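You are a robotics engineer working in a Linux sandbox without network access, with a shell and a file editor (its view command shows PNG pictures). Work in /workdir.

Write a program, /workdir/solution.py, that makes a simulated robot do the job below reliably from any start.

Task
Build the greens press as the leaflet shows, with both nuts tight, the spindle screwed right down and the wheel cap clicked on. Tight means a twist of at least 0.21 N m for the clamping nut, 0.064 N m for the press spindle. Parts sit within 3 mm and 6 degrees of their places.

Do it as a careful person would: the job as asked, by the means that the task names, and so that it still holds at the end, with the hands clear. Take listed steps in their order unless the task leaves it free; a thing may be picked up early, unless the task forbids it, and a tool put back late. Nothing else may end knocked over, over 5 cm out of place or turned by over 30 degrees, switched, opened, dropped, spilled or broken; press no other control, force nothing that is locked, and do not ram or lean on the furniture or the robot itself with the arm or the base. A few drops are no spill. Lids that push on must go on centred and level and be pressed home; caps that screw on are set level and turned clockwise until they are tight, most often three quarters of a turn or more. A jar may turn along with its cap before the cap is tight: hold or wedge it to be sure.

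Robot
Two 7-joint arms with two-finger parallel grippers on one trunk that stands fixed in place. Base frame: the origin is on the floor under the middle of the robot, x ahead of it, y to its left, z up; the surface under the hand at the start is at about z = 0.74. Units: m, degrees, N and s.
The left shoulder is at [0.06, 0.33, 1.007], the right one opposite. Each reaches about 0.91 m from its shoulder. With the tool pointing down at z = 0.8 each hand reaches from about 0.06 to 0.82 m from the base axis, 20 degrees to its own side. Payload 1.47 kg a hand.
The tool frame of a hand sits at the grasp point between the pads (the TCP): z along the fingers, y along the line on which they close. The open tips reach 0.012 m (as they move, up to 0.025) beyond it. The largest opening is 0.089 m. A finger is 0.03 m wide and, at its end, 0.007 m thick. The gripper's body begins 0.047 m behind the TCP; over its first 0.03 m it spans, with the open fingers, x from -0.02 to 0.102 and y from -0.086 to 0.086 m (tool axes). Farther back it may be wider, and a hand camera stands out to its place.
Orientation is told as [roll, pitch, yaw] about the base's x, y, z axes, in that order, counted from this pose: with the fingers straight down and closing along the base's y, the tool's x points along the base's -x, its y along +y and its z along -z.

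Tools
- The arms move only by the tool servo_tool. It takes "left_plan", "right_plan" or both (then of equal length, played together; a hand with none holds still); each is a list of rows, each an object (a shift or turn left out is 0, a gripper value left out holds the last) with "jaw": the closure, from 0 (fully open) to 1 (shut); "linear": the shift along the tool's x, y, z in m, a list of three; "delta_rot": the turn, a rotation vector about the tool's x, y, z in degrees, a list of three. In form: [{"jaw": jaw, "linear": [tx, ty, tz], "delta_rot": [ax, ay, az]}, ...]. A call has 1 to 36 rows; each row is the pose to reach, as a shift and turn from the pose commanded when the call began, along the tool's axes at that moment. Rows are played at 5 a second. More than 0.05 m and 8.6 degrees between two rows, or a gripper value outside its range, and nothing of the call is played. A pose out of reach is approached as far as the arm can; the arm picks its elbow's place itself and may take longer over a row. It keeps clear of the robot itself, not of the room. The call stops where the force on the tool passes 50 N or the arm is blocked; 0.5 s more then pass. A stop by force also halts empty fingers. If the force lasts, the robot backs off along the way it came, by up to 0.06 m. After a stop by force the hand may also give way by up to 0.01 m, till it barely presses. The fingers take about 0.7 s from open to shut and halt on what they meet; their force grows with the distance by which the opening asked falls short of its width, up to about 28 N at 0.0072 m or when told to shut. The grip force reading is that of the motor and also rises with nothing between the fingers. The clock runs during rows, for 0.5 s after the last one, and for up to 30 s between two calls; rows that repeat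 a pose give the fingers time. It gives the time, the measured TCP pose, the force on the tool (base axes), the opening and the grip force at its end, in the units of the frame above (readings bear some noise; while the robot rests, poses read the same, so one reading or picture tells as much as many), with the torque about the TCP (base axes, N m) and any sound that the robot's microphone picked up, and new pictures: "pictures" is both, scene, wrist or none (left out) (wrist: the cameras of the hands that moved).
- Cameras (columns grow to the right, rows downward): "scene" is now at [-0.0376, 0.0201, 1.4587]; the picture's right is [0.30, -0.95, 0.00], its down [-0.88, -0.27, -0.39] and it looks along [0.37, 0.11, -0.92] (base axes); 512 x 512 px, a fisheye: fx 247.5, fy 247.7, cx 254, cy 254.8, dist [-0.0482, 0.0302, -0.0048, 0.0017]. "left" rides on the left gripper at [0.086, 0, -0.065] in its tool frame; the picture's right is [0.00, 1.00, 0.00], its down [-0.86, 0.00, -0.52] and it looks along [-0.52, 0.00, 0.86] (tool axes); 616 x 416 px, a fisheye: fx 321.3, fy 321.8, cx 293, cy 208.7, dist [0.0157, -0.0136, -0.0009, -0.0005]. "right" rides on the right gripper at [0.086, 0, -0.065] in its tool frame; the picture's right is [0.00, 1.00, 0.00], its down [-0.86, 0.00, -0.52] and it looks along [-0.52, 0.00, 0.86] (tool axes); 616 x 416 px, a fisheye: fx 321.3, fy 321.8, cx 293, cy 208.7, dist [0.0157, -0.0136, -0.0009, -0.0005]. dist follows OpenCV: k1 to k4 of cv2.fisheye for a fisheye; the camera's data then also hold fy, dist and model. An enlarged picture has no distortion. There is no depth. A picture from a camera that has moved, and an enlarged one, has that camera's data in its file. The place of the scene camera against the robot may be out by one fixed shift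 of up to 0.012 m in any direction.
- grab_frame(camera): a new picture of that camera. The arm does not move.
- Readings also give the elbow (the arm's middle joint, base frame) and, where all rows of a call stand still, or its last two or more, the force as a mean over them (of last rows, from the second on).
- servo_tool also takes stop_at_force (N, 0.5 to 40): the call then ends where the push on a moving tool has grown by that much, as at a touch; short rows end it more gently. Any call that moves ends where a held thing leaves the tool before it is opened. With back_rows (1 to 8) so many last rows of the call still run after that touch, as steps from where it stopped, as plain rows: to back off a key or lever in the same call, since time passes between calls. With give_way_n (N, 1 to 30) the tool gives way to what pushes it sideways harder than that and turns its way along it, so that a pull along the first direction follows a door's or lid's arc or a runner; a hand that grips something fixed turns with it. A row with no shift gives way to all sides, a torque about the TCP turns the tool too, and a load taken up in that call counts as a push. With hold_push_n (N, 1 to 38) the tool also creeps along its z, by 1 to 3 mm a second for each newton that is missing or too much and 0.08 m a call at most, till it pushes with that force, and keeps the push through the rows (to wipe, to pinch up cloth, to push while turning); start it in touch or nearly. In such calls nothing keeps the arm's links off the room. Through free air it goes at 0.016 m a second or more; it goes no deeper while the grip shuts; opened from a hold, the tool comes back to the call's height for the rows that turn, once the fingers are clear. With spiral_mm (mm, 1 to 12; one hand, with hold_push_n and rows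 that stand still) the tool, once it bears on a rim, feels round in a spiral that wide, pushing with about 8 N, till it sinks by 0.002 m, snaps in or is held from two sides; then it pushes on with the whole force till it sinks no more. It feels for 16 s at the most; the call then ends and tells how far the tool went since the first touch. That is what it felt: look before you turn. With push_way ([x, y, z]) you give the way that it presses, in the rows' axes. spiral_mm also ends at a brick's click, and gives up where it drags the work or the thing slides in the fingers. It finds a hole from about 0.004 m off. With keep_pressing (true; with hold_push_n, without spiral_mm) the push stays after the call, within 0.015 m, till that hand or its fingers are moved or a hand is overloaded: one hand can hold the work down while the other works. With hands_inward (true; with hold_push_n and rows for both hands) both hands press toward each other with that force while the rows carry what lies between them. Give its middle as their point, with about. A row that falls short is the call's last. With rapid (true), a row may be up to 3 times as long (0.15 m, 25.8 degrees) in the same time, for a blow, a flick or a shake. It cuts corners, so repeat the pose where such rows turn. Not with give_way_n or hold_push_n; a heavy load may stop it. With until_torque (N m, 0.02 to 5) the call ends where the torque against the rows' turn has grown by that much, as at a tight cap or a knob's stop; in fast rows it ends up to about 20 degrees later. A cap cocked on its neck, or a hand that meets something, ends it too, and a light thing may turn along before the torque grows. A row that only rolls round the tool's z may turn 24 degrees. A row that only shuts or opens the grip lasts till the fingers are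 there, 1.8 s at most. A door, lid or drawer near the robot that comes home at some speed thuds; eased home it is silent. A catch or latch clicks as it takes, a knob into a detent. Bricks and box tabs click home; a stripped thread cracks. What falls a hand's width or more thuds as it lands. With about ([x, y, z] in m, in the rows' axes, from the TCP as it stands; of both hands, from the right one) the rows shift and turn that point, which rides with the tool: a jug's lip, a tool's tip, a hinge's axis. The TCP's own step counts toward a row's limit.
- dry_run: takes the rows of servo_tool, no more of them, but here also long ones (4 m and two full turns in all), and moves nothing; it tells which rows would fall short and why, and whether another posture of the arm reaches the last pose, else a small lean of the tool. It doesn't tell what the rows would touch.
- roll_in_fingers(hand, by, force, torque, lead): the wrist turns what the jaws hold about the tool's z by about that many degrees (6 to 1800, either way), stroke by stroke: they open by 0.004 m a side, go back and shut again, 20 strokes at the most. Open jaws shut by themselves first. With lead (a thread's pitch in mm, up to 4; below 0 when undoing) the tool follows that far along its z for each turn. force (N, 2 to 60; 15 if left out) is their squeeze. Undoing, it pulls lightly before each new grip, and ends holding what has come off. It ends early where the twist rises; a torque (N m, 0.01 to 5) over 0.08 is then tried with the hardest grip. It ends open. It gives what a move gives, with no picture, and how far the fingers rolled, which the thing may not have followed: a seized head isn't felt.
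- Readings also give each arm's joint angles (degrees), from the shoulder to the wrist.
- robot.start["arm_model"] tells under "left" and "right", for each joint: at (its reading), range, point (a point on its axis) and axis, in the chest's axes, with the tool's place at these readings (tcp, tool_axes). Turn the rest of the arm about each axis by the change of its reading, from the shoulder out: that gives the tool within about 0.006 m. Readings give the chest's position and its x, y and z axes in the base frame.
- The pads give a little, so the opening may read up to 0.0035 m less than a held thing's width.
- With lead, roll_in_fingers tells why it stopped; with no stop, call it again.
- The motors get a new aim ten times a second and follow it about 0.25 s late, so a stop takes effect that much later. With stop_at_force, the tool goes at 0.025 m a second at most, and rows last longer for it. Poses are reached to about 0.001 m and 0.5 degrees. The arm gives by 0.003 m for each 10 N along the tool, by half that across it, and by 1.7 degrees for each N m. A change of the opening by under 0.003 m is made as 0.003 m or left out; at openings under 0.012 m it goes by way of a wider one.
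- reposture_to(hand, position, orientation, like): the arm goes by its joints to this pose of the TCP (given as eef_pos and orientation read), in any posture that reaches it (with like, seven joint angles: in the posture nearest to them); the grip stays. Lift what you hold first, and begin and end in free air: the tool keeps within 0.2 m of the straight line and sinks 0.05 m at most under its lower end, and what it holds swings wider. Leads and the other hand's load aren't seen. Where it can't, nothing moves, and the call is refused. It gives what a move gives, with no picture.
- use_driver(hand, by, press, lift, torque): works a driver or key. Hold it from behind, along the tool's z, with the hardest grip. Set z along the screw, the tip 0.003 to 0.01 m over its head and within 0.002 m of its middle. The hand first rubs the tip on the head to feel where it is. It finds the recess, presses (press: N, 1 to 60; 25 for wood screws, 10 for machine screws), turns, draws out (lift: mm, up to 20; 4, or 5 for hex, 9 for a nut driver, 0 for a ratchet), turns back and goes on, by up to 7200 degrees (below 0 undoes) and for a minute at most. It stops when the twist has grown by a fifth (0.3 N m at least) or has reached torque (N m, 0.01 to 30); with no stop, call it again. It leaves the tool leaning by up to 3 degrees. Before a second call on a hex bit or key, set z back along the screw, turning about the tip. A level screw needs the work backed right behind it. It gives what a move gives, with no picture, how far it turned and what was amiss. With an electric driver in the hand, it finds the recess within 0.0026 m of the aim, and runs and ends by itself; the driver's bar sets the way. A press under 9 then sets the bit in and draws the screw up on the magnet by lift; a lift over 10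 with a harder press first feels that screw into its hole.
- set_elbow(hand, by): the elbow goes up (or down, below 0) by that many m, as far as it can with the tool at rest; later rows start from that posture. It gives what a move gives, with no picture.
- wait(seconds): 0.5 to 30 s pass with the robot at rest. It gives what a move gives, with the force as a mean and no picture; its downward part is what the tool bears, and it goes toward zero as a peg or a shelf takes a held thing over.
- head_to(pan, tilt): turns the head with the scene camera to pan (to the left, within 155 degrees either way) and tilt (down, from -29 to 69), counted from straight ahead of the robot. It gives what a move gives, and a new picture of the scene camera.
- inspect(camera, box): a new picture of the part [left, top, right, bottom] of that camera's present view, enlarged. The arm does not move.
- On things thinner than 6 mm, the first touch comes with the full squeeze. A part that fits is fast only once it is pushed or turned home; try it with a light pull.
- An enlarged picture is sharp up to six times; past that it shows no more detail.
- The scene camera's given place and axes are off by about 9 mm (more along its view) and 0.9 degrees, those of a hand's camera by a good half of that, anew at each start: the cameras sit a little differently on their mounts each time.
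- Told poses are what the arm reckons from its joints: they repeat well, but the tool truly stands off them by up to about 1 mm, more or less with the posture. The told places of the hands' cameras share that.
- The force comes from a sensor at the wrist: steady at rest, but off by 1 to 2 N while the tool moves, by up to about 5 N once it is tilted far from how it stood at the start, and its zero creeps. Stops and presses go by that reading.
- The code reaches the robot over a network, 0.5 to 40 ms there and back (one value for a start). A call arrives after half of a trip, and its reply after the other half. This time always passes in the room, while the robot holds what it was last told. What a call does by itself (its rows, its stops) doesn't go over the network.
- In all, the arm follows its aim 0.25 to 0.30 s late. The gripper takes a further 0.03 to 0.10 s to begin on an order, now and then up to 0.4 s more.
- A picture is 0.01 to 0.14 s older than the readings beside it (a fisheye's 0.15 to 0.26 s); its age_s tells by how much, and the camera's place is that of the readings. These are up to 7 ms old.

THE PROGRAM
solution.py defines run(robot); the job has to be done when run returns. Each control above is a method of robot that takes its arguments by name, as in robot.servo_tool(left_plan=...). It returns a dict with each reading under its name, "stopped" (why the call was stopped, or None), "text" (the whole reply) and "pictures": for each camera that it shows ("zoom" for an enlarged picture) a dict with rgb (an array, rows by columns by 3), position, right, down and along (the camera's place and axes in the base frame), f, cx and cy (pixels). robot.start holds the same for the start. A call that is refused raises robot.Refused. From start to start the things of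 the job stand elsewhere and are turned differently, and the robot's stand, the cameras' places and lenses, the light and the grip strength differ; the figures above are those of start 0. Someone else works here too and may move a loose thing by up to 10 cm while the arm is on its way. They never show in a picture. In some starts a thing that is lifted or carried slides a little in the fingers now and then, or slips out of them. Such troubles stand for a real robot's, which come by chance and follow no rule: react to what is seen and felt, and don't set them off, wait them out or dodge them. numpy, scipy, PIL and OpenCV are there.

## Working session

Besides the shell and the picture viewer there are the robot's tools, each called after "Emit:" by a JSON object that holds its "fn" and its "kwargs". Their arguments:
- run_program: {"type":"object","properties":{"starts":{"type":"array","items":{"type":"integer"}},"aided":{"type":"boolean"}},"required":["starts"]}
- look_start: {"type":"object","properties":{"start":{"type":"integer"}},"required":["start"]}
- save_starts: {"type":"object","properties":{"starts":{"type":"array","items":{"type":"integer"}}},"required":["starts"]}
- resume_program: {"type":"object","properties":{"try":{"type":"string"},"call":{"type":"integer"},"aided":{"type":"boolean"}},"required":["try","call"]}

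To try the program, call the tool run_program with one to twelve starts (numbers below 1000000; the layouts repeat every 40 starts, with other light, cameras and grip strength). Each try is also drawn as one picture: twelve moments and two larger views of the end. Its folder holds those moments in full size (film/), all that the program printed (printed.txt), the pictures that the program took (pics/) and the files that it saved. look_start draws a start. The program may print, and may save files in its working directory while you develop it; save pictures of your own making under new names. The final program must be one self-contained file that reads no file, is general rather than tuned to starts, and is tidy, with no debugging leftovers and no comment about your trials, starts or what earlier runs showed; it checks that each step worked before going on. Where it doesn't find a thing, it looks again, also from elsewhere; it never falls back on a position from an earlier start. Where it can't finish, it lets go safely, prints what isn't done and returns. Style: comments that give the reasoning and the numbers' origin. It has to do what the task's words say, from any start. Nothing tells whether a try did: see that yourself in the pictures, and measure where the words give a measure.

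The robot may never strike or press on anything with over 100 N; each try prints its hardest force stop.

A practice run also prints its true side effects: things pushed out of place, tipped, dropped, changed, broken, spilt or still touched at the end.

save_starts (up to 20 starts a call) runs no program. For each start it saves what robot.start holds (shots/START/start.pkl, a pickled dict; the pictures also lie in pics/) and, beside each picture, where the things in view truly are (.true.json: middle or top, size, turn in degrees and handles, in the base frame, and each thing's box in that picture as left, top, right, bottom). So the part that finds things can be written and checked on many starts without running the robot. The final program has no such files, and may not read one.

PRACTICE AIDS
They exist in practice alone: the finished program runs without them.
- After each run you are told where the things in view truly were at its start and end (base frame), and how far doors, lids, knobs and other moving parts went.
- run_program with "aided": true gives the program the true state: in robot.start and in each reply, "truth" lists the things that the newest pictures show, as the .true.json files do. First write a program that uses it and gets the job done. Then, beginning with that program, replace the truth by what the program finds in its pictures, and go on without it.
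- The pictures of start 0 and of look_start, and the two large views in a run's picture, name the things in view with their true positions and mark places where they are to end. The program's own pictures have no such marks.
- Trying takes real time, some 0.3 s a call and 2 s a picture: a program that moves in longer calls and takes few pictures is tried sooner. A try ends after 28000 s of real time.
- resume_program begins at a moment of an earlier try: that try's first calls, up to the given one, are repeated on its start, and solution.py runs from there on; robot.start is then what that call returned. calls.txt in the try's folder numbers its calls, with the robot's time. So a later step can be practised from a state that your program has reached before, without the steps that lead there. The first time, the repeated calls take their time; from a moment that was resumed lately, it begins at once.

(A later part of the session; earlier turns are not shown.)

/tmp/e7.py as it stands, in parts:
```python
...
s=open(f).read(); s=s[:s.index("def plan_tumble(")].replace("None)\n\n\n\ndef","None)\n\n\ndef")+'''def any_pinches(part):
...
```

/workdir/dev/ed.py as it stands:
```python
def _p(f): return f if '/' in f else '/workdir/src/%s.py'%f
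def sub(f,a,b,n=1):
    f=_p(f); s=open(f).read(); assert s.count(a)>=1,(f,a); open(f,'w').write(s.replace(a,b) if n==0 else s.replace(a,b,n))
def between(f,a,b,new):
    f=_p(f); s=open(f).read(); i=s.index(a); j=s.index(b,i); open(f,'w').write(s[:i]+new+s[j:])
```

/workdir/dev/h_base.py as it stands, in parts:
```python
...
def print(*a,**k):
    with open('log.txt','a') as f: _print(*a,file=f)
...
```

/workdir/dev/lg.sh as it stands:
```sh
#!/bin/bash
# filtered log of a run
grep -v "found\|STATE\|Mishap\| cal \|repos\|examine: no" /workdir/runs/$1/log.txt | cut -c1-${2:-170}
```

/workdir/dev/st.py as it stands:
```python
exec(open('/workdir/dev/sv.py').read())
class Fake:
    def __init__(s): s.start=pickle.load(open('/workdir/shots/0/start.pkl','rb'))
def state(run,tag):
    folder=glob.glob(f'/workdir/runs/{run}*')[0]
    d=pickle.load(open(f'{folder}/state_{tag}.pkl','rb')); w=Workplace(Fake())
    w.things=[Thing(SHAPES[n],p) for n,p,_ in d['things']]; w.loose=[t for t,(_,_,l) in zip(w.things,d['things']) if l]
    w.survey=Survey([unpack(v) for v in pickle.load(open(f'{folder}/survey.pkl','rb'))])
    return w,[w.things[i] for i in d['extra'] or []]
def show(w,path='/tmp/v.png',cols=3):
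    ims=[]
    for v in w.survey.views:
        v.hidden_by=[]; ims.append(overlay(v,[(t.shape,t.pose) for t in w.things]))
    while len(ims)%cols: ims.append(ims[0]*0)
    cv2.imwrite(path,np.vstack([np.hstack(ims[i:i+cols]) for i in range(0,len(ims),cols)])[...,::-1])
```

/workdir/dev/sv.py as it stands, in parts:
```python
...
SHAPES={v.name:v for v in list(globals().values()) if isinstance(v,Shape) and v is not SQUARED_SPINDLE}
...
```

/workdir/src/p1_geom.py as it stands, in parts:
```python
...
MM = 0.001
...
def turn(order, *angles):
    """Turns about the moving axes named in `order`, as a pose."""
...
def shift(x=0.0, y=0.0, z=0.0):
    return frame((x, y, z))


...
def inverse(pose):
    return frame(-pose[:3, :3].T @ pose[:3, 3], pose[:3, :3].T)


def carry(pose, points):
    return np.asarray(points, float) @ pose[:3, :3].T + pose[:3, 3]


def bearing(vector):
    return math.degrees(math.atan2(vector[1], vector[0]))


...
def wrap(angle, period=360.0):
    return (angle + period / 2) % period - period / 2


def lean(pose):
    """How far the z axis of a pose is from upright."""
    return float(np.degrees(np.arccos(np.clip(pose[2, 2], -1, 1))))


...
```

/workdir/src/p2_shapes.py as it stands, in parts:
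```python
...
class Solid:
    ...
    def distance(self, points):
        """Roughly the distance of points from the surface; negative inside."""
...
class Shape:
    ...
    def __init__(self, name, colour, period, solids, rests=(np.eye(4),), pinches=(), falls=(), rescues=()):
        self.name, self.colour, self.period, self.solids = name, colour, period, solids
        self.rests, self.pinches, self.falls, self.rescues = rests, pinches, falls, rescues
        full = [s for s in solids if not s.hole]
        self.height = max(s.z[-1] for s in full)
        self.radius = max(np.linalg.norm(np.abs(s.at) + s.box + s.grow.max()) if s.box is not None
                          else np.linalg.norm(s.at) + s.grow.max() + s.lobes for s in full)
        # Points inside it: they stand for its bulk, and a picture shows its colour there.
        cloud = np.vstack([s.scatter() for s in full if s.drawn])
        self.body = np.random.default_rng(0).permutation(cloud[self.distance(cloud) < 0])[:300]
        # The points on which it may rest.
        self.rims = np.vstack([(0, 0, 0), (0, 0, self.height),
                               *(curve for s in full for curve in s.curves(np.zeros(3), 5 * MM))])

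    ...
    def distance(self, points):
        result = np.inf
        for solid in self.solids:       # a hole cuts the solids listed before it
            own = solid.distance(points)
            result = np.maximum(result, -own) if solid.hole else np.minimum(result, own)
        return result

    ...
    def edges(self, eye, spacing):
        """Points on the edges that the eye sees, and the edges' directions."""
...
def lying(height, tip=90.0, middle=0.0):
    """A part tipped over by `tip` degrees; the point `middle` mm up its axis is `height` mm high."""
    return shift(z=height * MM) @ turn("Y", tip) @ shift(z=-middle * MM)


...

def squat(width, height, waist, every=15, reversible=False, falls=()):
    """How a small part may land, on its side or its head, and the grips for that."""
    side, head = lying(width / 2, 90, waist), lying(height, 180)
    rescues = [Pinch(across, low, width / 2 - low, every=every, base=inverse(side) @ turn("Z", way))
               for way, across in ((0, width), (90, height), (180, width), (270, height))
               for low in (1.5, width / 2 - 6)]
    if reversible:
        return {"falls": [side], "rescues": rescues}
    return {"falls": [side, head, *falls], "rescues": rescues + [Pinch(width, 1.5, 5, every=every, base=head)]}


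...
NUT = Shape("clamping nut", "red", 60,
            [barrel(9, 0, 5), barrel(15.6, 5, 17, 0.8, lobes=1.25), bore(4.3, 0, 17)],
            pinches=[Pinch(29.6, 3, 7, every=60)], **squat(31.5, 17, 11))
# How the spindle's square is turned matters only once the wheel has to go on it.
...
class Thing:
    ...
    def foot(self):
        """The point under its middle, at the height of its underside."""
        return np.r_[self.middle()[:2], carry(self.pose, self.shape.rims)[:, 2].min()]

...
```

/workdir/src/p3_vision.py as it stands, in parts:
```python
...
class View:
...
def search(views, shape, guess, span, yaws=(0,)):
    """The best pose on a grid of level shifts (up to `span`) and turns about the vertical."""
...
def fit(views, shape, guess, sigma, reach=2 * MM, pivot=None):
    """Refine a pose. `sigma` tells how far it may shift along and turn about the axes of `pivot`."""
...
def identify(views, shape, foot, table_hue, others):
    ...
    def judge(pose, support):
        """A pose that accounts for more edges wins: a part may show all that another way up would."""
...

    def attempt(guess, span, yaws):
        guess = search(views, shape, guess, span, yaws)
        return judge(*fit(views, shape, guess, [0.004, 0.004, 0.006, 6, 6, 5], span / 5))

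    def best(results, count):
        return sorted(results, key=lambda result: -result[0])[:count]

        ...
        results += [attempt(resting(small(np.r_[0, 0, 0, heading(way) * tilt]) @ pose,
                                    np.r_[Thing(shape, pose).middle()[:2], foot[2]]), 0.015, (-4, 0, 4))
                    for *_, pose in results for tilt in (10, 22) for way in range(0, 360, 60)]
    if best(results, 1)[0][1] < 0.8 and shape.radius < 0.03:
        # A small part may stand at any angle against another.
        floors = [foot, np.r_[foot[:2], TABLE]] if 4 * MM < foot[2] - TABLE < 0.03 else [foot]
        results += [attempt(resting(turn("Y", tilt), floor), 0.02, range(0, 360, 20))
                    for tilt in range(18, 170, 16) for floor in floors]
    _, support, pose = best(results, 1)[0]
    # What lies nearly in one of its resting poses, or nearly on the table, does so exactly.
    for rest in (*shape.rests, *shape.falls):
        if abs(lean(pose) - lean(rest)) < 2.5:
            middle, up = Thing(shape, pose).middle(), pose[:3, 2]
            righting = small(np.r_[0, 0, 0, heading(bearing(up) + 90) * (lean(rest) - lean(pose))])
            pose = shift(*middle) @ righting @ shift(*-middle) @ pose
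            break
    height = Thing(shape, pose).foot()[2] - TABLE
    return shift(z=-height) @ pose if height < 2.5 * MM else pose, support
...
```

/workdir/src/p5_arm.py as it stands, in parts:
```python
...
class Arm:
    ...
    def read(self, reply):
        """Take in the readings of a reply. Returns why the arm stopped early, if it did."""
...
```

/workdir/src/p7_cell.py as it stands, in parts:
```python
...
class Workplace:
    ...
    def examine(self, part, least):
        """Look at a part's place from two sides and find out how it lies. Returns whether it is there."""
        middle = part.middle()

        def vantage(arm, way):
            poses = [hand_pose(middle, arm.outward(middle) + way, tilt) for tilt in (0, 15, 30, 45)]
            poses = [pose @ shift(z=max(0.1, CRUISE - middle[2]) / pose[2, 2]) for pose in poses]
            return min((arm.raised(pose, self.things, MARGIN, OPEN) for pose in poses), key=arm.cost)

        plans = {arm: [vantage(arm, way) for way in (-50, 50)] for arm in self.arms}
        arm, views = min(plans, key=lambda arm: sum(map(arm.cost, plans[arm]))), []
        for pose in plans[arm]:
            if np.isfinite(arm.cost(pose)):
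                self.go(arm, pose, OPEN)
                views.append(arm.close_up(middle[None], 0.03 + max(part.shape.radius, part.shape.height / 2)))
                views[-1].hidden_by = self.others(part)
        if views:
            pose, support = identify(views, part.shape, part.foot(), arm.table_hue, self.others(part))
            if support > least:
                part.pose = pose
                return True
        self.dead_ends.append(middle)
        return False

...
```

Emit:
{"fn": "run_program", "kwargs": {"starts": [257,256], "aided": true}}

```text
start 257: the program ran to its end; ended at 1354 s after 527 calls; force stops 0; side effects: none; picture: runs/045_start257/film.png
truly, at the start (base frame, m): press stand middle [0.64, 0.19, 0.83], turned -88.0 degrees; drip dish middle [0.63, 0.43, 0.754], turned -90.0 degrees; cross trivet middle [0.508, 0.656, 0.746], turned 128.0 degrees; strainer cup middle [0.434, 0.433, 0.77], turned -107.0 degrees; press plate middle [0.636, -0.026, 0.777], turned -88.0 degrees; long sleeve middle [0.657, 0.606, 0.803], turned -85.0 degrees; cross beam middle [0.383, 0.184, 0.746], turned 93.0 degrees; short spacer middle [0.398, -0.13, 0.748], turned -95.0 degrees; thick washer middle [0.484, -0.198, 0.744], turned 64.0 degrees; long sleeve middle [0.663, 0.55, 0.803], turned -85.0 degrees; cross beam middle [0.485, 0.205, 0.746], turned -101.0 degrees; short spacer middle [0.421, -0.201, 0.748], turned 152.0 degrees; thick washer middle [0.612, -0.203, 0.744], turned -4.0 degrees; square bush middle [0.849, -0.047, 0.753], turned 30.0 degrees; hand wheel middle [0.501, -0.044, 0.749], turned -84.0 degrees; clamping nut middle [0.63, -0.131, 0.748], turned 7.0 degrees
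truly, at the end (base frame, m): press stand middle [0.64, 0.19, 0.83], turned -88.0 degrees; drip dish middle [0.63, 0.43, 0.754], turned -90.0 degrees; cross trivet middle [0.508, 0.656, 0.746], turned 128.0 degrees; strainer cup middle [0.434, 0.433, 0.77], turned -107.0 degrees; press plate middle [0.636, -0.026, 0.778], turned -88.0 degrees; long sleeve middle [0.657, 0.606, 0.803], turned -85.0 degrees; cross beam middle [0.383, 0.184, 0.746], turned 93.0 degrees; short spacer middle [0.347, -0.168, 0.748], turned -168.0 degrees; thick washer middle [0.484, -0.198, 0.744], turned 64.0 degrees; long sleeve middle [0.663, 0.55, 0.803], turned -85.0 degrees; cross beam middle [0.485, 0.205, 0.746], turned -101.0 degrees; short spacer middle [0.421, -0.201, 0.748], turned 152.0 degrees; thick washer middle [0.612, -0.203, 0.744], turned -4.0 degrees; square bush middle [0.849, -0.047, 0.753], turned 30.0 degrees; hand wheel middle [0.574, -0.122, 0.749], turned 154.0 degrees; clamping nut middle [0.71, -0.138, 0.748], turned 154.0 degrees
TROUBLE the hand wheel is gone from its place
TROUBLE the hand wheel is gone from its place
TROUBLE the fingers didn't get hold of the hand wheel
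TROUBLE moved
TROUBLE the fingers didn't get hold of the hand wheel
no pick hand wheel
no pick hand wheel
TROUBLE the hand wheel is gone from its place
UPRIGHT hand wheel 1
TROUBLE the hand wheel is gone from its place
no pick hand wheel
UPRIGHT hand wheel 0
calls 527 t1531 jmax [104.  89.  73. 144. 103. 115. 153.]

start 256: the program ran to its end; ended at 271 s after 139 calls; force stops 0; side effects: none; picture: runs/045_start256/film.png
truly, at the start (base frame, m): press stand middle [0.548, 0.222, 0.83], turned -91.0 degrees; drip dish middle [0.572, 0.482, 0.754], turned -88.0 degrees; cross trivet middle [0.475, 0.71, 0.746], turned 107.0 degrees; strainer cup middle [0.377, 0.453, 0.77], turned -87.0 degrees; press plate middle [0.589, -0.045, 0.777], turned 89.0 degrees; long sleeve middle [0.647, 0.683, 0.803], turned -80.0 degrees; cross beam middle [0.345, 0.238, 0.746], turned -91.0 degrees; short spacer middle [0.408, -0.215, 0.748], turned -47.0 degrees; thick washer middle [0.381, -0.1, 0.744], turned -58.0 degrees; long sleeve middle [0.656, 0.628, 0.803], turned -80.0 degrees; cross beam middle [0.416, 0.238, 0.746], turned -90.0 degrees; short spacer middle [0.333, -0.174, 0.748], turned 26.0 degrees; thick washer middle [0.358, -0.038, 0.744], turned 63.0 degrees; square bush middle [0.746, -0.198, 0.753], turned -19.0 degrees; hand wheel middle [0.452, 0.018, 0.749], turned -92.0 degrees; clamping nut middle [0.487, -0.084, 0.748], turned -97.0 degrees
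truly, at the end (base frame, m): press stand middle [0.548, 0.222, 0.83], turned -91.0 degrees; drip dish middle [0.572, 0.482, 0.754], turned -88.0 degrees; cross trivet middle [0.475, 0.71, 0.746], turned 107.0 degrees; strainer cup middle [0.377, 0.453, 0.77], turned -87.0 degrees; press plate middle [0.589, -0.045, 0.777], turned 89.0 degrees; long sleeve middle [0.647, 0.683, 0.803], turned -80.0 degrees; cross beam middle [0.345, 0.238, 0.746], turned -91.0 degrees; short spacer middle [0.408, -0.215, 0.748], turned -47.0 degrees; thick washer middle [0.381, -0.1, 0.744], turned -58.0 degrees; long sleeve middle [0.656, 0.628, 0.803], turned -80.0 degrees; cross beam middle [0.416, 0.238, 0.746], turned -90.0 degrees; short spacer middle [0.333, -0.174, 0.748], turned 26.0 degrees; thick washer middle [0.358, -0.038, 0.744], turned 63.0 degrees; square bush middle [0.746, -0.198, 0.753], turned -19.0 degrees; hand wheel middle [0.429, 0.037, 0.749], turned -92.0 degrees; clamping nut middle [0.487, -0.084, 0.748], turned -97.0 degrees
no pick hand wheel
UPRIGHT hand wheel 0
no pick hand wheel
UPRIGHT hand wheel 0
no pick hand wheel
UPRIGHT hand wheel 0
calls 139 t267 jmax [119.  58. 138. 150.  35.  88. 146.]
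```

```bash
cd /workdir; dev/lg.sh 045_start257 200 | grep -v "=== step" | cut -c1-190
```

```text
===== hand wheel
 pick hand wheel right (0.502 -0.043 z9 lean0 b6) [-84.  50.  -0.] w24 tight t224 call 112
  o1 sight wheel [9.9 10.5 0.0|0.0 0.0 7.6] 0.04
  o3 IDENT wheel at [ 0.502 -0.043  0.74 ] -> 0.00 (0.476 -0.051 z49 lean68 b-73) TRUE (0.495 -0.118 z9 tilt0 yaw-84.0) 11s
TROUBLE the hand wheel is gone from its place
  HUNT hand wheel 24s round 1 0.92(0.497 -0.118 z9 lean1 b6) 0.25(0.509 -0.123 z49 lean89 b93) 0.22(0.494 -0.120 z49 lean89 b-173) 0.15(0.520 -0.124 z9 lean180 b-173) 0.15(0.456 -0.112 z49 l
  o5 IDENT wheel at [ 0.497 -0.118  0.74 ] -> 0.84 (0.496 -0.118 z9 lean0 b6) TRUE (0.495 -0.118 z9 tilt0 yaw-84.0) 6s
 pick hand wheel left (0.496 -0.118 z9 lean0 b6) [ 6. 50.  0.] w24 tight t388 call 159
  o6 sight wheel [-0.7 -0.2 0.0|-0.0 0.0 -0.1] 0.92
  o7 take wheel [0.1 -0.5 0.0|0.0 0.0 -0.0] 0.95
OVERTURNED hand wheel (0.506 -0.119 z48 lean108 b-180)
  o9 IDENT wheel at [ 0.506 -0.119  0.74 ] -> 0.00 (0.536 -0.089 z9 lean0 b34) TRUE (0.512 0.008 z50 tilt90 yaw-92.0) 12s
TROUBLE the hand wheel is gone from its place
  HUNT hand wheel 25s round 2 0.59(0.512 0.009 z50 lean90 b177) 0.26(0.517 -0.005 z50 lean91 b-4) 0.10(0.513 0.002 z10 lean179 b179) 0.08(0.515 -0.001 z9 lean0 b91) 0.06(0.535 0.024 z8 lean0
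  o11 IDENT wheel at [0.512 0.009 0.74 ] -> 0.59 (0.519 0.007 z50 lean90 b-3) TRUE (0.512 0.008 z50 tilt90 yaw-92.0) 12s
  o13 IDENT wheel at [ 0.517 -0.005  0.739] -> 0.66 (0.512 0.007 z50 lean90 b177) TRUE (0.512 0.008 z50 tilt90 yaw-92.0) 11s
 pick hand wheel left (0.512 0.007 z50 lean90 b177) [-200.  -36.  -28.] w24 tight t616 call 223
  o14 sight wheel [1.2 0.5 0.0|0.0 0.0 0.1] 0.74
   #229 servo l {'stop_at_force': 5} z92.8 F [0.5, -0.2, 0.3] w 0.032 stopped in row 12 (left hand): FORCE;  
TROUBLE the fingers didn't get hold of the hand wheel
 pick hand wheel left (0.513 0.008 z50 lean90 b177) [-200.  -36.  -28.] w24 tight t632 call 233
  o15 sight wheel [-0.8 -8.2 0.0|-0.0 -0.0 1.3] 0.70
   not as expected (0.512 -0.001 z50 lean90 b179)
TROUBLE moved
 pick hand wheel left (0.512 -0.001 z50 lean90 b179) [-199.  -36.  -28.] w24 tight t636 call 240
  o16 sight wheel [0.6 0.0 0.0|0.0 0.0 -0.0] 0.72
   #245 servo l {'stop_at_force': 5} z96.9 F [0.5, -0.9, 0.0] w 0.032 stopped in row 11 (left hand): FORCE;  
TROUBLE the fingers didn't get hold of the hand wheel
  HUNT hand wheel 23s round 3 0.63(0.512 -0.000 z51 lean90 b-180) 0.08(0.524 -0.007 z9 lean180 b-100) 0.07(0.529 0.008 z9 lean180 b-88) 0.06(0.515 -0.009 z9 lean0 b5) 0.05(0.524 -0.042 z9 le
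  o18 IDENT wheel at [ 0.512 -0.     0.741] -> 0.61 (0.518 -0.001 z50 lean90 b1) TRUE (0.511 -0.001 z48 tilt90 yaw-89.0) 11s
no pick hand wheel
 pick hand wheel left (0.518 -0.001 z50 lean90 b1) [-89.  -2.  -0.] w10 roomy t755 call 277
  o19 sight wheel [-0.8 -0.9 0.0|0.0 0.0 -0.3] 0.41
  o21 IDENT wheel at [ 0.518 -0.001  0.74 ] -> 0.58 (0.518 -0.001 z50 lean90 b1) TRUE (0.511 -0.001 z48 tilt90 yaw-89.0) 12s
   not as expected (0.518 -0.001 z50 lean90 b1)
 pick hand wheel left (0.518 -0.001 z50 lean90 b1) [-89.  -1.  -0.] w10 roomy t788 call 288
  o22 sight wheel [-1.1 -4.0 0.0|0.0 -0.0 0.4] 0.52
  o24 IDENT wheel at [ 0.518 -0.001  0.74 ] -> 0.61 (0.517 -0.001 z50 lean90 b0) TRUE (0.511 -0.001 z48 tilt90 yaw-89.0) 12s
   not as expected (0.517 -0.001 z50 lean90 b0)
 pick hand wheel right (0.517 -0.001 z50 lean90 b0) [90. -2. -0.] w10 roomy t822 call 299
  o25 sight wheel [1.2 5.3 0.0|0.0 -0.0 0.9] 0.51
  o27 IDENT wheel at [ 0.517 -0.001  0.74 ] -> 0.57 (0.518 -0.001 z50 lean90 b1) TRUE (0.511 -0.001 z48 tilt90 yaw-89.0) 12s
   not as expected (0.518 -0.001 z50 lean90 b1)
 pick hand wheel left (0.518 -0.001 z50 lean90 b1) [-89.  -0.  -0.] w10 roomy t857 call 311
  o28 sight wheel [-1.3 -3.7 0.0|0.0 0.0 0.5] 0.54
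  o30 IDENT wheel at [ 0.518 -0.001  0.74 ] -> 0.64 (0.517 -0.001 z50 lean90 b0) TRUE (0.511 -0.001 z48 tilt90 yaw-89.0) 12s
   not as expected (0.517 -0.001 z50 lean90 b0)
 pick hand wheel left (0.517 -0.001 z50 lean90 b0) [-90.  -2.  -0.] w10 roomy t891 call 322
  o31 sight wheel [-0.4 0.8 0.0|-0.0 -0.0 0.8] 0.53
  o33 IDENT wheel at [ 0.517 -0.001  0.74 ] -> 0.64 (0.517 -0.001 z50 lean90 b0) TRUE (0.511 -0.001 z48 tilt90 yaw-89.0) 12s
   not as expected (0.517 -0.001 z50 lean90 b0)
 pick hand wheel left (0.517 -0.001 z50 lean90 b0) [-90.   0.  -0.] w10 roomy t921 call 331
  o34 sight wheel [-0.4 0.3 0.0|0.0 0.0 0.8] 0.50
  o36 IDENT wheel at [ 0.517 -0.001  0.74 ] -> 0.60 (0.518 -0.001 z50 lean90 b1) TRUE (0.511 -0.001 z48 tilt90 yaw-89.0) 12s
   not as expected (0.518 -0.001 z50 lean90 b1)
===== hand wheel
no pick hand wheel
 pick hand wheel left (0.518 -0.001 z50 lean90 b1) [-89.   0.  -0.] w10 roomy t955 call 342
  o37 sight wheel [-1.2 0.5 0.0|-0.0 -0.0 0.5] 0.43
  o39 IDENT wheel at [ 0.518 -0.001  0.74 ] -> 0.59 (0.518 -0.001 z50 lean90 b1) TRUE (0.511 -0.001 z48 tilt90 yaw-89.0) 12s
   not as expected (0.518 -0.001 z50 lean90 b1)
 pick hand wheel left (0.518 -0.001 z50 lean90 b1) [-89.  -2.  -0.] w10 roomy t996 call 356
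  o40 sight wheel [-1.2 -3.9 0.0|-0.0 -0.0 0.6] 0.50
  o42 IDENT wheel at [ 0.518 -0.001  0.74 ] -> 0.65 (0.517 -0.001 z50 lean90 b0) TRUE (0.511 -0.001 z48 tilt90 yaw-89.0) 13s
  o43 take wheel [-0.2 1.1 0.0|0.0 -0.0 -0.4] 0.66
 set down (0.538 -0.125 z41 lean56 b20) [-79.  15.  35.] TUMBLE
   #375 servo l {'stop_at_force': 5} z96.0 F [0.9, -0.8, -0.6] w 0.0112 stopped in row 13 (left hand): FORCE;  
  o45 IDENT wheel at [ 0.545 -0.123  0.74 ] -> 0.68 (0.542 -0.120 z9 lean180 b-118) TRUE (0.542 -0.119 z9 tilt180 yaw-28.0) 12s
 pick hand wheel right (0.542 -0.120 z9 lean180 b-118) [ 17. -30.  -0.] w14 tight t1088 call 386
  o46 sight wheel [-2.0 -0.1 0.0|-0.0 -0.0 0.2] 0.81
  o47 take wheel [9.6 -3.9 0.0|0.0 -0.0 -2.3] 0.30
 set down (0.721 -0.131 z48 lean75 b80) [80. 75. -0.] TUMBLE
   #398 servo r {'stop_at_force': 5} z49.6 F [-0.1, -4.0, -1.5] w 0.0131 stopped in row 30 (right hand): FORCE;  
  o49 IDENT wheel at [ 0.723 -0.123  0.74 ] -> 0.00 (0.726 -0.102 z26 lean22 b-85) TRUE (0.730 -0.186 z31 tilt28 yaw-132.0) 12s
TROUBLE the hand wheel is gone from its place
  HUNT hand wheel 30s round 4 0.37(0.728 -0.187 z9 lean179 b-134) 0.22(0.709 -0.182 z50 lean88 b-133) 0.20(0.772 -0.179 z52 lean88 b-146) 0.20(0.698 -0.191 z61 lean91 b-161) 0.19(0.698 -0.20
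  o51 IDENT wheel at [ 0.728 -0.187  0.74 ] -> 0.76 (0.728 -0.187 z24 lean153 b-152) TRUE (0.730 -0.186 z31 tilt28 yaw-132.0) 11s
 pick hand wheel right (0.728 -0.187 z24 lean153 b-152) [  7.  15. -12.] w14 tight t1279 call 443
  o52 sight wheel [-0.1 -0.1 0.0|-0.0 -0.0 -0.2] 0.78
  o53 take wheel [-0.9 -0.6 0.0|-0.0 -0.0 0.2] 0.65
 set down (0.483 -0.117 z51 lean105 b-160) [ 20. -35.  -1.] TUMBLE
   #454 servo r {'stop_at_force': 5} z59.1 F [2.7, -1.1, -2.2] w 0.0102 stopped in row 11 (right hand): FORCE;  
  o55 IDENT wheel at [ 0.475 -0.12   0.74 ] -> 0.65 (0.439 -0.137 z9 lean0 b68) TRUE (0.439 -0.137 z9 tilt0 yaw-112.0) 13s
UPRIGHT hand wheel 1
===== hand wheel
 pick hand wheel left (0.439 -0.137 z9 lean0 b68) [-112.   50.    0.] w24 tight t1319 call 463
  o56 sight wheel [-1.1 -0.3 0.0|0.0 0.0 -0.3] 0.95
  o57 take wheel [-0.2 0.2 0.0|0.0 -0.0 -0.1] 0.91
OVERTURNED hand wheel (0.505 -0.119 z48 lean108 b-180)
  o59 IDENT wheel at [ 0.505 -0.119  0.74 ] -> 0.00 (0.536 -0.079 z50 lean99 b156) TRUE (0.574 -0.122 z9 tilt0 yaw154.0) 13s
TROUBLE the hand wheel is gone from its place
  HUNT hand wheel 33s round 5 0.82(0.575 -0.121 z10 lean0 b64) 0.24(0.571 -0.117 z50 lean90 b81) 0.20(0.578 -0.120 z51 lean90 b-28) 0.18(0.534 -0.094 z49 lean91 b155) 0.18(0.531 -0.114 z50 l
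  o61 IDENT wheel at [ 0.575 -0.121  0.741] -> 0.85 (0.575 -0.122 z9 lean0 b64) TRUE (0.574 -0.122 z9 tilt0 yaw154.0) 8s
no pick hand wheel
UPRIGHT hand wheel 0
calls 527 t1531 jmax [104.  89.  73. 144. 103. 115. 153.]
```

```bash
cd /workdir; cat dev/idt.py; cat /tmp/fl | wc; ls runs/045_start257/exam*
```

```text
exec(open('/workdir/dev/st.py').read())
import re,time
def pm(t): m=t.middle(); return '(%.3f %.3f z%.0f l%.0f)'%(m[0],m[1],(m[2]-TABLE)*1e3,lean(t.pose))
def ev(f):
    name,foot,hue,r,tr,vs,hb=pickle.load(open(f,'rb')); shape=SHAPES[name]; views=[unpack(v) for v in vs]; others=[Thing(SHAPES[n],p) for n,p in hb]
    for v in views: v.hidden_by=others
    t=time.time(); pose,sup=identify(views,shape,foot,hue,others)
    m=re.match(r'TRUE \((\S+) (\S+) z(\S+) tilt(\S+)',tr); tag='?'
    if m:
        x,y,z,tl=map(float,m.groups()); there=np.hypot(x-foot[0],y-foot[1])<.04; ok=np.linalg.norm(Thing(shape,pose).middle()-(x,y,TABLE+z/1e3))<.006
        tag=('ok' if ok else 'WRONG') if there else 'absent'
    print(f.split('/')[-2][2:].replace('start',''),f[-7:-4],name.split()[1],'%.2f'%sup,tag,pm(Thing(shape,pose)),'was' if r is not None else 'none',tr[5:].split(' yaw')[0] if tag=='WRONG' else '','%.0fs'%(time.time()-t),flush=True)
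if __name__=='__main__':
    for f in sys.argv[1:]: ev(f)
     64      64    1920
runs/045_start257/exam003.pkl
runs/045_start257/exam005.pkl
runs/045_start257/exam009.pkl
runs/045_start257/exam011.pkl
runs/045_start257/exam013.pkl
runs/045_start257/exam018.pkl
runs/045_start257/exam021.pkl
runs/045_start257/exam024.pkl
runs/045_start257/exam027.pkl
runs/045_start257/exam030.pkl
runs/045_start257/exam033.pkl
runs/045_start257/exam036.pkl
runs/045_start257/exam039.pkl
runs/045_start257/exam042.pkl
runs/045_start257/exam045.pkl
runs/045_start257/exam049.pkl
runs/045_start257/exam051.pkl
runs/045_start257/exam055.pkl
runs/045_start257/exam059.pkl
runs/045_start257/exam061.pkl
```

```bash
cd /workdir; cat > /tmp/e.py <<'EOF'
exec(open('/workdir/dev/ed.py').read())
sub('p3_vision','''    def attempt(guess, span, yaws):
        guess = search(views, shape, guess, span, yaws)
        return judge(*fit(views, shape, guess, [0.004, 0.004, 0.006, 6, 6, 5], span / 5))
''','''    def refined(guess, reach):
        return judge(*fit(views, shape, guess, [0.004, 0.004, 0.006, 6, 6, 5], reach))

    def attempt(guess, span, yaws):
        return refined(search(views, shape, guess, span, yaws), span / 5)
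''')
sub('p3_vision','''    _, support, pose = best(results, 1)[0]
''','''    if shape.rescues:
        # Which end is which, and how it is turned about its own axis, shows in only a few of its edges.
        pose, centre = best(results, 1)[0][2], shift(z=shape.body[:, 2].mean())
        results += [refined(pose @ centre @ turn("XZ", flip, spin) @ inverse(centre), 3 * MM)
                    for flip in (0, 180) for spin in range(0, max(1, shape.period), 15)]
    _, support, pose = best(results, 1)[0]
''')
sub('p7_cell','''                part.pose = pose
                return True
''','''                # Of the poses that look the same, take the nearest to what was thought.
                spin = bearing((inverse(pose) @ part.pose)[:3, 0])
                part.pose = pose @ turn("Z", spin - wrap(spin, max(1, part.shape.period)))
                return True
''')
EOF
python3 /tmp/e.py; ls runs/045_start257/exam0{11,13,18,21,30,42,45,51,55,05}.pkl > /tmp/fl2; cat /tmp/fl >> /tmp/fl2; split -n r/2 /tmp/fl2 /tmp/fl2_; (python3 dev/idt.py $(cat /tmp/fl2_aa) > /tmp/h0 2>&1 & python3 dev/idt.py $(cat /tmp/fl2_ab) > /tmp/h1 2>&1; wait); sort /tmp/h0 /tmp/h1 | cut -c1-120 | sed 's/ was//'
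```

```text
1_205 004 wheel 0.88 ok (0.511 -0.017 z9 l0)  8s
1_205 024her 0.95 ok (0.526 0.075 z4 l0) was  2s
1_212 003 wheel 0.00 absent (0.520 -0.122 z20 l158) none  16s
1_212 005 wheel 0.85 ok (0.498 -0.118 z9 l0)  8s
1_212 023 sleeve 0.44 absent (0.623 -0.171 z11 l90)  21s
1_212 030her 0.81 ok (0.560 -0.039 z13 l90) was  7s
1_212 034her 0.94 ok (0.606 -0.028 z4 l0) was  2s
2_205 004 wheel 0.69 ok (0.506 -0.108 z50 l90) none  15s
2_205 192 plate 0.72 ok (0.537 0.004 z32 l126)  8s
2_212 006 cap 0.00 ? (0.832 0.558 z37 l85)  11s
2_212 014 cap 0.00 ? (0.801 0.577 z15 l167)  12s
2_212 016 cap 0.00 ? (0.811 0.522 z18 l160)  12s
2_212 018 cap 0.00 ? (0.402 0.355 z13 l77)  8s
2_212 038 cap 0.62 ? (0.639 0.573 z19 l105)  13s
3_241 025 cup 0.82 ok (0.649 0.234 z56 l0)  1s
3_241 074 bush 0.77 ok (0.547 0.104 z18 l87)  18s
3_241 078 bush 0.79 ok (0.702 0.004 z15 l7)  16s
3_241 113 nut 0.93 absent (0.609 -0.040 z9 l180)  3s
3_241 117 nut 0.86 absent (0.442 -0.139 z16 l90)  8s
3_241 121 nut 0.96 absent (0.572 -0.119 z8 l0)  3s
3_243 021 plate 0.95 ok (0.609 -0.091 z37 l0)  3s
3_243 100 spindle 0.85 ? (0.392 0.145 z47 l0)  6s
3_243 112 wheel 0.88 ok (0.440 -0.088 z9 l0)  8s
3_243 116 wheel 0.91 ok (0.479 -0.022 z14 l7)  10s
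3_246 054 spacer 0.00 absent (0.706 -0.205 z50 l166) none  8s
3_246 056 spacer 0.89 ok (0.531 -0.170 z8 l179)  2s
3_246 060 spacer 0.86 ok (0.636 -0.093 z11 l90)  2s
3_246 064 spacer 0.89 ok (0.520 0.089 z8 l180)  2s
3_246 088her 0.96 ok (0.426 -0.228 z4 l0) was  2s
3_246 090her 0.87 ok (0.552 -0.045 z12 l43) was  18s
3_246 094her 0.90 ok (0.552 -0.047 z12 l42) none  18s
3_246 096her 0.92 ok (0.427 -0.228 z4 l0) was  2s
3_246 098her 0.87 ok (0.552 -0.045 z12 l43) none  12s
3_246 100her 0.00 ok (0.427 -0.228 z4 l0) none  11s
3_246 102her 0.00 absent (0.694 0.267 z162 l0) none  14s
3_246 104her 0.86 ok (0.552 -0.045 z12 l43) was  17s
3_246 108her 0.85 ok (0.552 -0.045 z12 l43) was  16s
3_246 113her 0.76 ok (0.552 -0.046 z12 l44) none  18s
3_246 115her 0.91 ok (0.427 -0.228 z4 l0) was  2s
3_246 117her 0.88 ok (0.552 -0.045 z12 l43) none  11s
3_246 119her 0.88 ok (0.552 -0.045 z12 l43) none  11s
3_246 121her 0.42 absent (0.692 0.153 z164 l13) none  13s
3_246 123her 0.00 ok (0.427 -0.228 z6 l7) none  9s
3_246 125her 0.86 ok (0.552 -0.045 z12 l43) was  9s
3_250 029 sleeve 0.82 ok (0.742 0.440 z55 l0)  4s
3_250 061 bush 0.71 ok (0.633 -0.119 z13 l0)  13s
3_250 077 beam 0.46 WRONG (0.671 0.124 z149 l0) (0.671 0.128 z126 tilt0 8s
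3_250 081 beam 0.72 ok (0.569 0.137 z10 l0)  9s
3_250 085 beam 0.40 WRONG (0.670 0.122 z161 l6) none (0.671 0.128 z126 tilt0 8s
3_250 087 beam 0.98 ok (0.568 0.137 z11 l15)  4s
3_250 091 beam 0.90 ok (0.569 0.137 z11 l16)  4s
3_250 095 beam 0.71 ok (0.569 0.137 z10 l0)  10s
3_251 034 plate 0.89 ok (0.637 -0.065 z37 l0)  3s
3_251 042 sleeve 0.81 ok (0.683 0.259 z19 l90)  7s
3_251 044 sleeve 0.00 absent (0.640 0.206 z102 l0)  21s
3_251 048 sleeve 0.00 absent (0.618 0.191 z90 l54) none  24s
3_251 050 sleeve 0.85 ok (0.683 0.259 z20 l90)  14s
3_251 052 sleeve 0.77 ok (0.668 0.556 z63 l0)  27s
3_251 056 sleeve 0.85 ok (0.403 -0.139 z11 l90)  6s
3_251 112her 0.93 ok (0.493 -0.118 z4 l0) was  2s
3_255 010 trivet 0.78 ok (0.572 0.603 z6 l0)  5s
3_255 023 cup 0.32 absent (0.684 0.144 z65 l9) none  6s
3_255 025 cup 0.52 ok (0.568 0.314 z38 l3)  6s
3_255 111 nut 0.81 ok (0.693 0.037 z180 l6)  11s
5_257 005 wheel 0.84 ok (0.496 -0.118 z9 l0)  9s
5_257 011 wheel 0.76 ok (0.512 0.008 z50 l90)  15s
5_257 013 wheel 0.78 ok (0.512 0.007 z50 l90)  15s
5_257 018 wheel 0.73 ok (0.511 -0.001 z50 l90)  15s
5_257 021 wheel 0.74 ok (0.512 -0.001 z50 l90)  16s
5_257 030 wheel 0.79 ok (0.511 -0.001 z50 l90)  15s
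5_257 042 wheel 0.80 ok (0.511 -0.001 z50 l90)  16s
5_257 045 wheel 0.68 ok (0.542 -0.120 z9 l180)  16s
5_257 051 wheel 0.88 ok (0.730 -0.186 z30 l27)  16s
5_257 055 wheel 0.68 ok (0.439 -0.137 z9 l0)  16s
```

```bash
cd /workdir; cat > /tmp/e.py <<'EOF'
exec(open('/workdir/dev/ed.py').read())
sub('p2_shapes','''        # The points on which it may rest.
''','''        self.flip = shift(z=self.height) @ turn("X", 180)
        self.reversible = self.distance(carry(self.flip, self.body)).max() < 0.6 * MM
        # The points on which it may rest.
''')
sub('p3_vision','    if shape.rescues:\n','    if shape.rescues and not shape.reversible:\n')
sub('p3_vision','''    _, support, pose = best(results, 1)[0]
''','''    _, support, pose = best(results, 1)[0]
    if shape.reversible and lean(pose) > 100:
        pose = pose @ shape.flip
''')
sub('p2_shapes','''    side, head = lying(width / 2, 90, waist), lying(height, 180)
''','''    side, head = lying(width / 2, 90, waist) @ turn("Z", spin), lying(height, 180)
''')
sub('p2_shapes','every=15, reversible=False, falls=()):','every=15, spin=0, reversible=False, falls=()):')
sub('p2_shapes','**squat(31.5, 17, 11))','**squat(31.5, 17, 11, spin=30))')
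EOF
python3 /tmp/e.py; cat > /tmp/a.py <<'EOF'
exec(open('/workdir/dev/sv.py').read())
print([s.name for s in SHAPES.values() if s.reversible]); print([Thing(NUT,r).foot()[2]*1e3 for r in NUT.falls])
EOF
python3 /tmp/a.py; python3 dev/idt.py runs/043_start241/exam117.pkl runs/043_start246/exam056.pkl; (timeout 550 python3 dev/kjob.py 0 > /tmp/h0 2>&1 & timeout 550 python3 dev/kjob.py 1 > /tmp/h1 2>&1; wait); cat /tmp/h0 /tmp/h1 | cut -c1-150 | tail -44
```

```text
['cross trivet', 'long sleeve', 'cross beam', 'short spacer', 'thick washer', 'spindle block']
[np.float64(1.0025038986421815), np.float64(-3.469446951953614e-15)]
3_241 117 nut 0.87 absent (0.442 -0.139 z16 l90) was  3s
3_246 056 spacer 0.89 ok (0.531 -0.170 z8 l0) was  1s
038_start200 [] moves 19 repos 0 [ 88  62  62 155  60  88 137] 10s
038_start202 [] moves 21 repos 0 [ 79  64  76 151  97  85 103] 31s
038_start204 [] moves 19 repos 0 [ 62  60  44 152  95  82  99] 7s
043_start246 [] moves 21 repos 1 [102  63 106 146  43  89  96] 7s
038_start208 [] moves 19 repos 0 [ 69  58  61 152  97  91 101] 7s
043_start250 [] moves 22 repos 0 [ 69  76  61 137  93  89  98] 9s
042_start212 [] moves 19 repos 0 [ 63  72  43 140  83  88 106] 6s
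038_start214 [] moves 21 repos 0 [ 90  74  65 150  99  86  98] 32s
045_start256 [] moves 20 repos 0 [ 58  53  41 156  72  82 135] 8s
044_start258 [] moves 19 repos 0 [ 62  56  47 156  92  84 100] 6s
044_start260 [] moves 22 repos 0 [112  76  67 152  96  89 130] 26s
036_start143 [] moves 22 repos 0 [ 58  82  44 141  98  87 118] 25s
043_start241 [] moves 20 repos 0 [ 48  65  47 146  93  84 103] 7s
043_start243 [] moves 20 repos 0 [ 60  69  39 154  93 103  99] 8s
042_start205 [] moves 20 repos 0 [ 69  76  51 153  91  86 134] 30s
039_start207 [] moves 23 repos 0 [108  76  73 138  61  88 137] 11s
038_start209 [] moves 20 repos 1 [106  70 109 156  49 110 101] 8s
043_start251 [] moves 20 repos 0 [ 68  66  58 151  88  84  99] 8s
038_start213 [] moves 20 repos 0 [ 68  61  61 154  97  84 122] 9s
043_start255 [] moves 22 repos 0 [ 73  68  53 142  78  86  90] 9s
045_start257 [] moves 20 repos 1 [100  71  99 153  69  92 126] 8s
044_start259 ['AttributeError("\'Sim\' object has no attribute \'grab_frame\'")'] moves 7 repos 0 [ 42  46  32 156  58  91  80] 3s
044_start261 [] moves 20 repos 0 [ 61  63  42 155  68  84 138] 9s
```

```bash
cd /workdir; cat dev/kjob.py | cut -c1-220; cat dev/ksim.py | cut -c1-200 | head -60
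```

```text
exec(open('/workdir/dev/ksim.py').read())
Sim.roll_in_fingers=lambda s,**k:dict(s.reply(),stopped='torque')
Press.feel_top.__defaults__=(0,)
_ft=Press.feel_top
def ft(self,part,seat,force=0): _ft(self,part,seat,force); self.fitter.heard.append('snap'); return seat[2,3]-part.pose[2,3] if not force else 0
Press.feel_top=ft
_scr=Press.screw_down
def scr(self,part,seat):
    try: _scr(self,part,seat)
    except Trouble as e:
        if 'tight' not in str(e): raise
    part.pose=seat
Press.screw_down=scr
def lsq(self,sp):
    for way in (0,-100): self.go(self.fitter,hand_pose(sp.pose[:3,3]+(0,0,.125),self.fitter.outward(sp.pose[:3,3])+way),OPEN)
    sp.shape=SQUARED_SPINDLE
Press.locate_square=lsq
folders=sorted(os.path.basename(os.path.dirname(f)) for f in glob.glob('/workdir/runs/0[3-9][0-9]_*/state_s.pkl'))
seen={}
for f in folders: seen[int(f.split('start')[1])%40]=f
for n,f in sorted(seen.items())[int(sys.argv[1])::2]:
    try: w=world(f,'s')
    except Exception as e: print(f,'skip',e); continue
    r=w.robot; r.reset(); w.log=[]; t=time.time(); out=[]
    for step in STEPS:
        s0=r.short
        try: w.fit_part(step)
        except Trouble as e: out.append('%s: %s'%(step.shape.name,e)); break
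        except Exception as e: out.append(repr(e)); break
        if r.short>s0: out.append('SHORT '+step.shape.name)
    print(f,out,'moves',sum(l[0]!='>' for l in w.log),'repos',r.repos,r.jmax.round().astype(int),'%.0fs'%(time.time()-t),flush=True)
exec(open('/workdir/dev/kin.py').read())
import time
class Sim:
    class Refused(Exception): pass
    def __init__(s):
        s.start=pickle.load(open('/workdir/shots/0/start.pkl','rb')); s.K={k:Kin(k) for k in ('left','right')}; s.q={k:np.radians(s.start[k+'_joint angles']) for k in s.K}
        s.w={k:.089 for k in s.K}; s.grab=.03; s.reset()
    def reset(s): s.jmax=np.zeros(7); s.short=0; s.low=9; s.trace=[]; s.repos=0
    def reply(s):
        r={'text':'','stopped':None}
        for k in s.K:
            T=s.K[k].fk(s.q[k])[0]; y,p,ro=Rotation.from_matrix((T@inverse(turn('Y',180)))[:3,:3]).as_euler('ZYX',degrees=True)
            r.update({k+'_eef_pos':T[:3,3].tolist(),k+'_orientation':[ro,p,y],k+'_width':s.w[k],k+'_contact_force':[0,0,0],k+'_joint angles':np.degrees(s.q[k]).tolist()})
        return r
    def servo_tool(s,left_plan=None,right_plan=None,**o):
        k='left' if left_plan else 'right'; rows=left_plan or right_plan; K=s.K[k]; T=K.fk(s.q[k])[0]
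        G=[T@small(np.r_[r['linear'],r['delta_rot']]) for r in rows]; qs=K.follow(s.q[k],G,sub=1,lam=1e-4)
        if 'jaw' in rows[0]: s.w[k]=s.grab if rows[0]['jaw']==1 else .089*(1-rows[0]['jaw'])
        s.q[k]=qs[-1]; s.jmax=np.maximum(s.jmax,np.degrees(np.abs(qs)).max(0))
        s.short+=int((np.minimum(qs-K.lim[:,0],K.lim[:,1]-qs)<.02).any()); s.low=min(s.low,min(K.fk(q)[2][3][2] for q in qs[::3]))
        s.trace.append((k[0],sys._getframe(2).f_code.co_name,len(rows),np.degrees(qs[-1]).round().astype(int))); return s.reply()
    def set_elbow(s,hand,by):
        K=s.K[hand]; q=s.q[hand]; G,J,P=K.fk(q); z0=P[3][2]
        for i in range(60):
            T,J,P=K.fk(q); n=np.linalg.svd(J)[2][-1]; g=(K.fk(q+.01*n)[2][3][2]-P[3][2])/.01
            if abs(g)<.012 or P[3][2]-z0>by: break
            q2=q+np.sign(g)*.05*n
            if (np.minimum(q2-K.lim[:,0],K.lim[:,1]-q2)<.0).any(): break
            q=K.follow(q2,[G],sub=1)[-1]
        s.q[hand]=q; s.trace.append((hand[0],'elbow',0,np.degrees(q).round().astype(int))); return s.reply()
    def reposture_to(s,hand,position,orientation,like):
        G=shift(*position)@turn('ZYX',*orientation[::-1])@turn('Y',180); K=s.K[hand]; s.q[hand]=K.follow(np.radians(like),[G]*3,sub=20)[-1]; s.repos+=1; return s.reply()
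    def wait(s,seconds): return s.reply()
Arm.close_up=lambda *a:None
Workplace.measure=lambda self,v,t,*a,**k:(t.pose,1.)
def _reloc(self,part):
    l=lean(part.pose); f=part.foot(); b=bearing(part.pose[:3,2])
    part.pose=standing(*f[:2]) if l<(80 if part.shape is WHEEL else 50) else standing(*f[:2],TABLE,b)@(part.shape.falls or part.shape.rests)[0]
Workplace.relocate=_reloc
_take=Workplace.take
def take(self,g): self.robot.grab=g.pinch.width; self.log.append('%s%s'%(g.arm.side[0],(g.arm.angles(g.pose)-(g.arm.outward(g.pose[:3,3]),0,0)).round().astype(int))); _take(self,g)
Workplace.take=take
_sd=Workplace.set_down
def sd(self,arm,spot,*a):
    p=spot@inverse(arm.grip); self.log.append('>%s@%.2f'%((arm.angles(p)-(arm.outward(p[:3,3]),0,0)).round().astype(int),np.linalg.norm((p[:3,3]-arm.shoulder)[:2]))); _sd(self,arm,spot,*a)
Workplace.set_down=sd
def world(run,tag):
    w0,_=state(run,tag); r=Sim(); r.start={**r.start,**r.reply()}; w=Press(r); w.things,w.loose,w.survey=w0.things,w0.loose,w0.survey
    for a in w.arms: a.unwind()
    for a in w.arms: w.park(a)
    w.q0=dict(r.q); return w
def trial(w,part,pose,seat,verbose=0):
    r=w.robot; r.q=dict(w.q0); r.w={k:.089 for k in r.w}
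    for a in w.arms: a.read(r.reply()); a.load=None
    if part not in w.things: w.things.append(part); w.loose.append(part)
    part.pose=pose; r.reset(); w.log=[]; t=time.time(); res='loop'; m=part.middle()
    try:
        for i in range(5):
            mv=lean(part.pose)<1 and plan_move(part,seat,[w.fitter],w.things,SLANTS_TO_FIT)
            if mv: res='ok'; break
```

```bash
cd /workdir; head -45 runs/044_start259/log.txt | cut -c1-150 | sed 's/array//'; for f in runs/04[3-5]*/log.txt; do echo $f $(sed -n '1,/STATE s/p' $f | grep "found.*None" | cut -c8-50 | tr '\n' ';'); done
```

```text
  cal hand wheel [ 0.0031 -0.0055 -0.0026  0.0965  0.28    0.1372] [6.0 -7.3 0.0|0.0 0.0 -0.3] True
  cal hand wheel [-0.004  -0.0029 -0.0048  0.0924  0.0936 -0.1802] [3.7 -2.0 0.0|0.0 0.0 0.1] True
  found cross beam (([0.386, 0.08 , 0.74 ]), 0, 91) 0.91 0.84
  found cross beam (([0.274, 0.095, 0.74 ]), 0, 88) 0.84
  found hand wheel (([ 0.343, -0.147,  0.74 ]), 0, 0) 0.90 0.10
  found press stand (([0.534, 0.097, 0.74 ]), 0, 85) 0.82 0.38 0.29
  found drip dish (([0.518, 0.335, 0.74 ]), 0, 0) 0.74 0.15 0.13
  found press plate (([ 0.527, -0.179,  0.74 ]), 0, 0) 0.92 0.32 0.22
  found strainer cup (([0.298, 0.339, 0.74 ]), 0, 0) 0.43 0.11 0.07
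  found cross trivet (([0.393, 0.548, 0.74 ]), 0, 33) 0.70 0.16 0.13
  found leaflet (([0.692, 0.158, 0.74 ]), 0, -3) 0.78
  found long sleeve (([0.597, 0.486, 0.748]), 0, 0) 0.63 0.61 0.26
  found long sleeve (([0.565, 0.531, 0.748]), 0, 0) 0.61 0.26 0.18
  found spindle block (([ 0.574, -0.319,  0.74 ]), 0, 0) 0.87
  found square bush (([ 0.391, -0.351,  0.74 ]), 0, 31) 0.44 0.09
  found clamping nut (([ 0.387, -0.232,  0.74 ]), 0, 36) 0.78 0.66 0.08
  found clamping nut (([ 0.42 , -0.294,  0.74 ]), 0, 10) 0.66 0.08 0.04
  found thick washer (([ 0.314, -0.236,  0.74 ]), 0, 0) 0.71 0.67 0.13
  found thick washer (([ 0.516, -0.387,  0.74 ]), 0, 0) 0.67 0.13 0.06
  found wheel cap (([ 0.258, -0.125,  0.74 ]), 0, 0) 0.85 0.28 0.23
  found press spindle (([ 0.489, -0.351,  0.747]), 80, 58) 0.64 0.45 0.38
  found short spacer (([ 0.766, -0.093,  0.74 ]), 0, 0) 0.42 0.00 0.00
  found short spacer None 0.00 0.00 0.00
   #50 repos l {'position': [0.5595, 0.5999, 1.0401], 'orientation': [-0.1, -0.2, -152.0], 'like': [0, 25, 0, 85, 0, 80, 0]} z300.2 F [-0.2, -0.1, 0.2
  found short spacer None 0.00 0.00 0.00
  found short spacer None 0.00 0.00 0.00
  cal hand wheel [ 0.0001  0.0006  0.0004  0.1976 -0.0161 -0.0695] [-0.3 -2.1 0.0|0.0 0.0 0.2] True
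  cal hand wheel [ 0.0007  0.0009  0.0003  0.1253  0.0332 -0.2032] [0.4 -0.2 0.0|0.0 0.0 -0.1] True
STATE s call 126
=== step 0 drip dish t263 call 126
  o1 locate_stand stand [0.2 -1.5 0.0|0.0 0.0 0.0] 0.90
  o2 locate_stand stand [-0.0 -1.6 0.0|0.0 0.0 0.0] 0.76
  stand [0.5344 0.0954] 85.34
 pick drip dish left (0.518 0.335 z14 lean0 b-0) [15.  0. -0.] w5 roomy t274 call 135
  o3 sight dish [-0.2 -1.0 0.0|0.0 0.0 0.0] 0.82
  o4 take dish [1.1 1.4 0.0|-0.0 0.0 0.0] 0.79
  o5 feel_load dish [0.7 -1.7 0.0|0.0 -0.0 0.0] 0.80
    SLID [-0.0 -0.2 -1.7|-0.2 -0.0 -0.0] 0.66 w4.1
  o7 let_go dish [0.1 -1.5 0.0|-0.0 -0.0 -0.0] 0.63
  off [0.2 -0.8 0.0|0.0 0.0 -165.0]
STATE 0 call 154
=== step 1 cross trivet t299 call 154
 pick cross trivet left (0.393 0.548 z6 lean0 b33) [33.  0. -0.] w12 roomy t299 call 154
  o8 sight trivet [-0.0 -1.7 0.0|0.0 0.0 -0.2] 0.78
  o9 take trivet [-0.1 0.4 0.0|-0.0 -0.0 -0.1] 0.73
runs/043_start241/log.txt
runs/043_start243/log.txt
runs/043_start246/log.txt
runs/043_start250/log.txt
runs/043_start251/log.txt
runs/043_start255/log.txt
runs/044_start256/log.txt
runs/044_start257/log.txt
runs/044_start258/log.txt short spacer None 0.00 0.00 0.00; short spacer None 0.00 0.00 0.00;
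runs/044_start259/log.txt short spacer None 0.00 0.00 0.00; short spacer None 0.00 0.00 0.00; short spacer None 0.00 0.00 0.00;
runs/044_start260/log.txt
runs/044_start261/log.txt
runs/045_start256/log.txt short spacer None 0.25 0.21 0.17;
runs/045_start257/log.txt
```

```bash
cd /workdir; ls runs/*/survey0.pkl | sed 's/.*runs.//; s/.survey0.pkl//' | tr '\n' ' '; echo; ls runs/01[0-4]*/log.pkl | wc -l; ls dev; ls shots | wc -l
```

```text
033_start81 033_start82 033_start83 033_start86 036_start121 036_start122 036_start126 036_start143 037_start120 037_start124 037_start125 037_start127 037_start128 037_start129 037_start130 037_start131 037_start132 037_start133 037_start134 037_start162 038_start200 038_start202 038_start204 038_start205 038_start207 038_start208 038_start209 038_start212 038_start213 038_start214 039_start205 039_start207 041_start205 041_start212 042_start205 042_start212 043_start241 043_start243 043_start246 043_start250 043_start251 043_start255 044_start256 044_start257 044_start258 044_start259 044_start260 044_start261 045_start256 045_start257 
17
base.py
cam.py
det.py
dims.py
ed.py
h_base.py
h_c2.py
h_cal.py
h_dims.py
h_drop.py
h_flip.py
h_flipw.py
h_job.py
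h_kin.py
h_sp.py
h_survey.py
h_t1.py
h_t2.py
hrank.py
hunts.py
hv.py
idt.py
kin.py
kjob.py
ksim.py
lg.sh
mk.sh
ov.py
st.py
sv.py
tools.py
40
```

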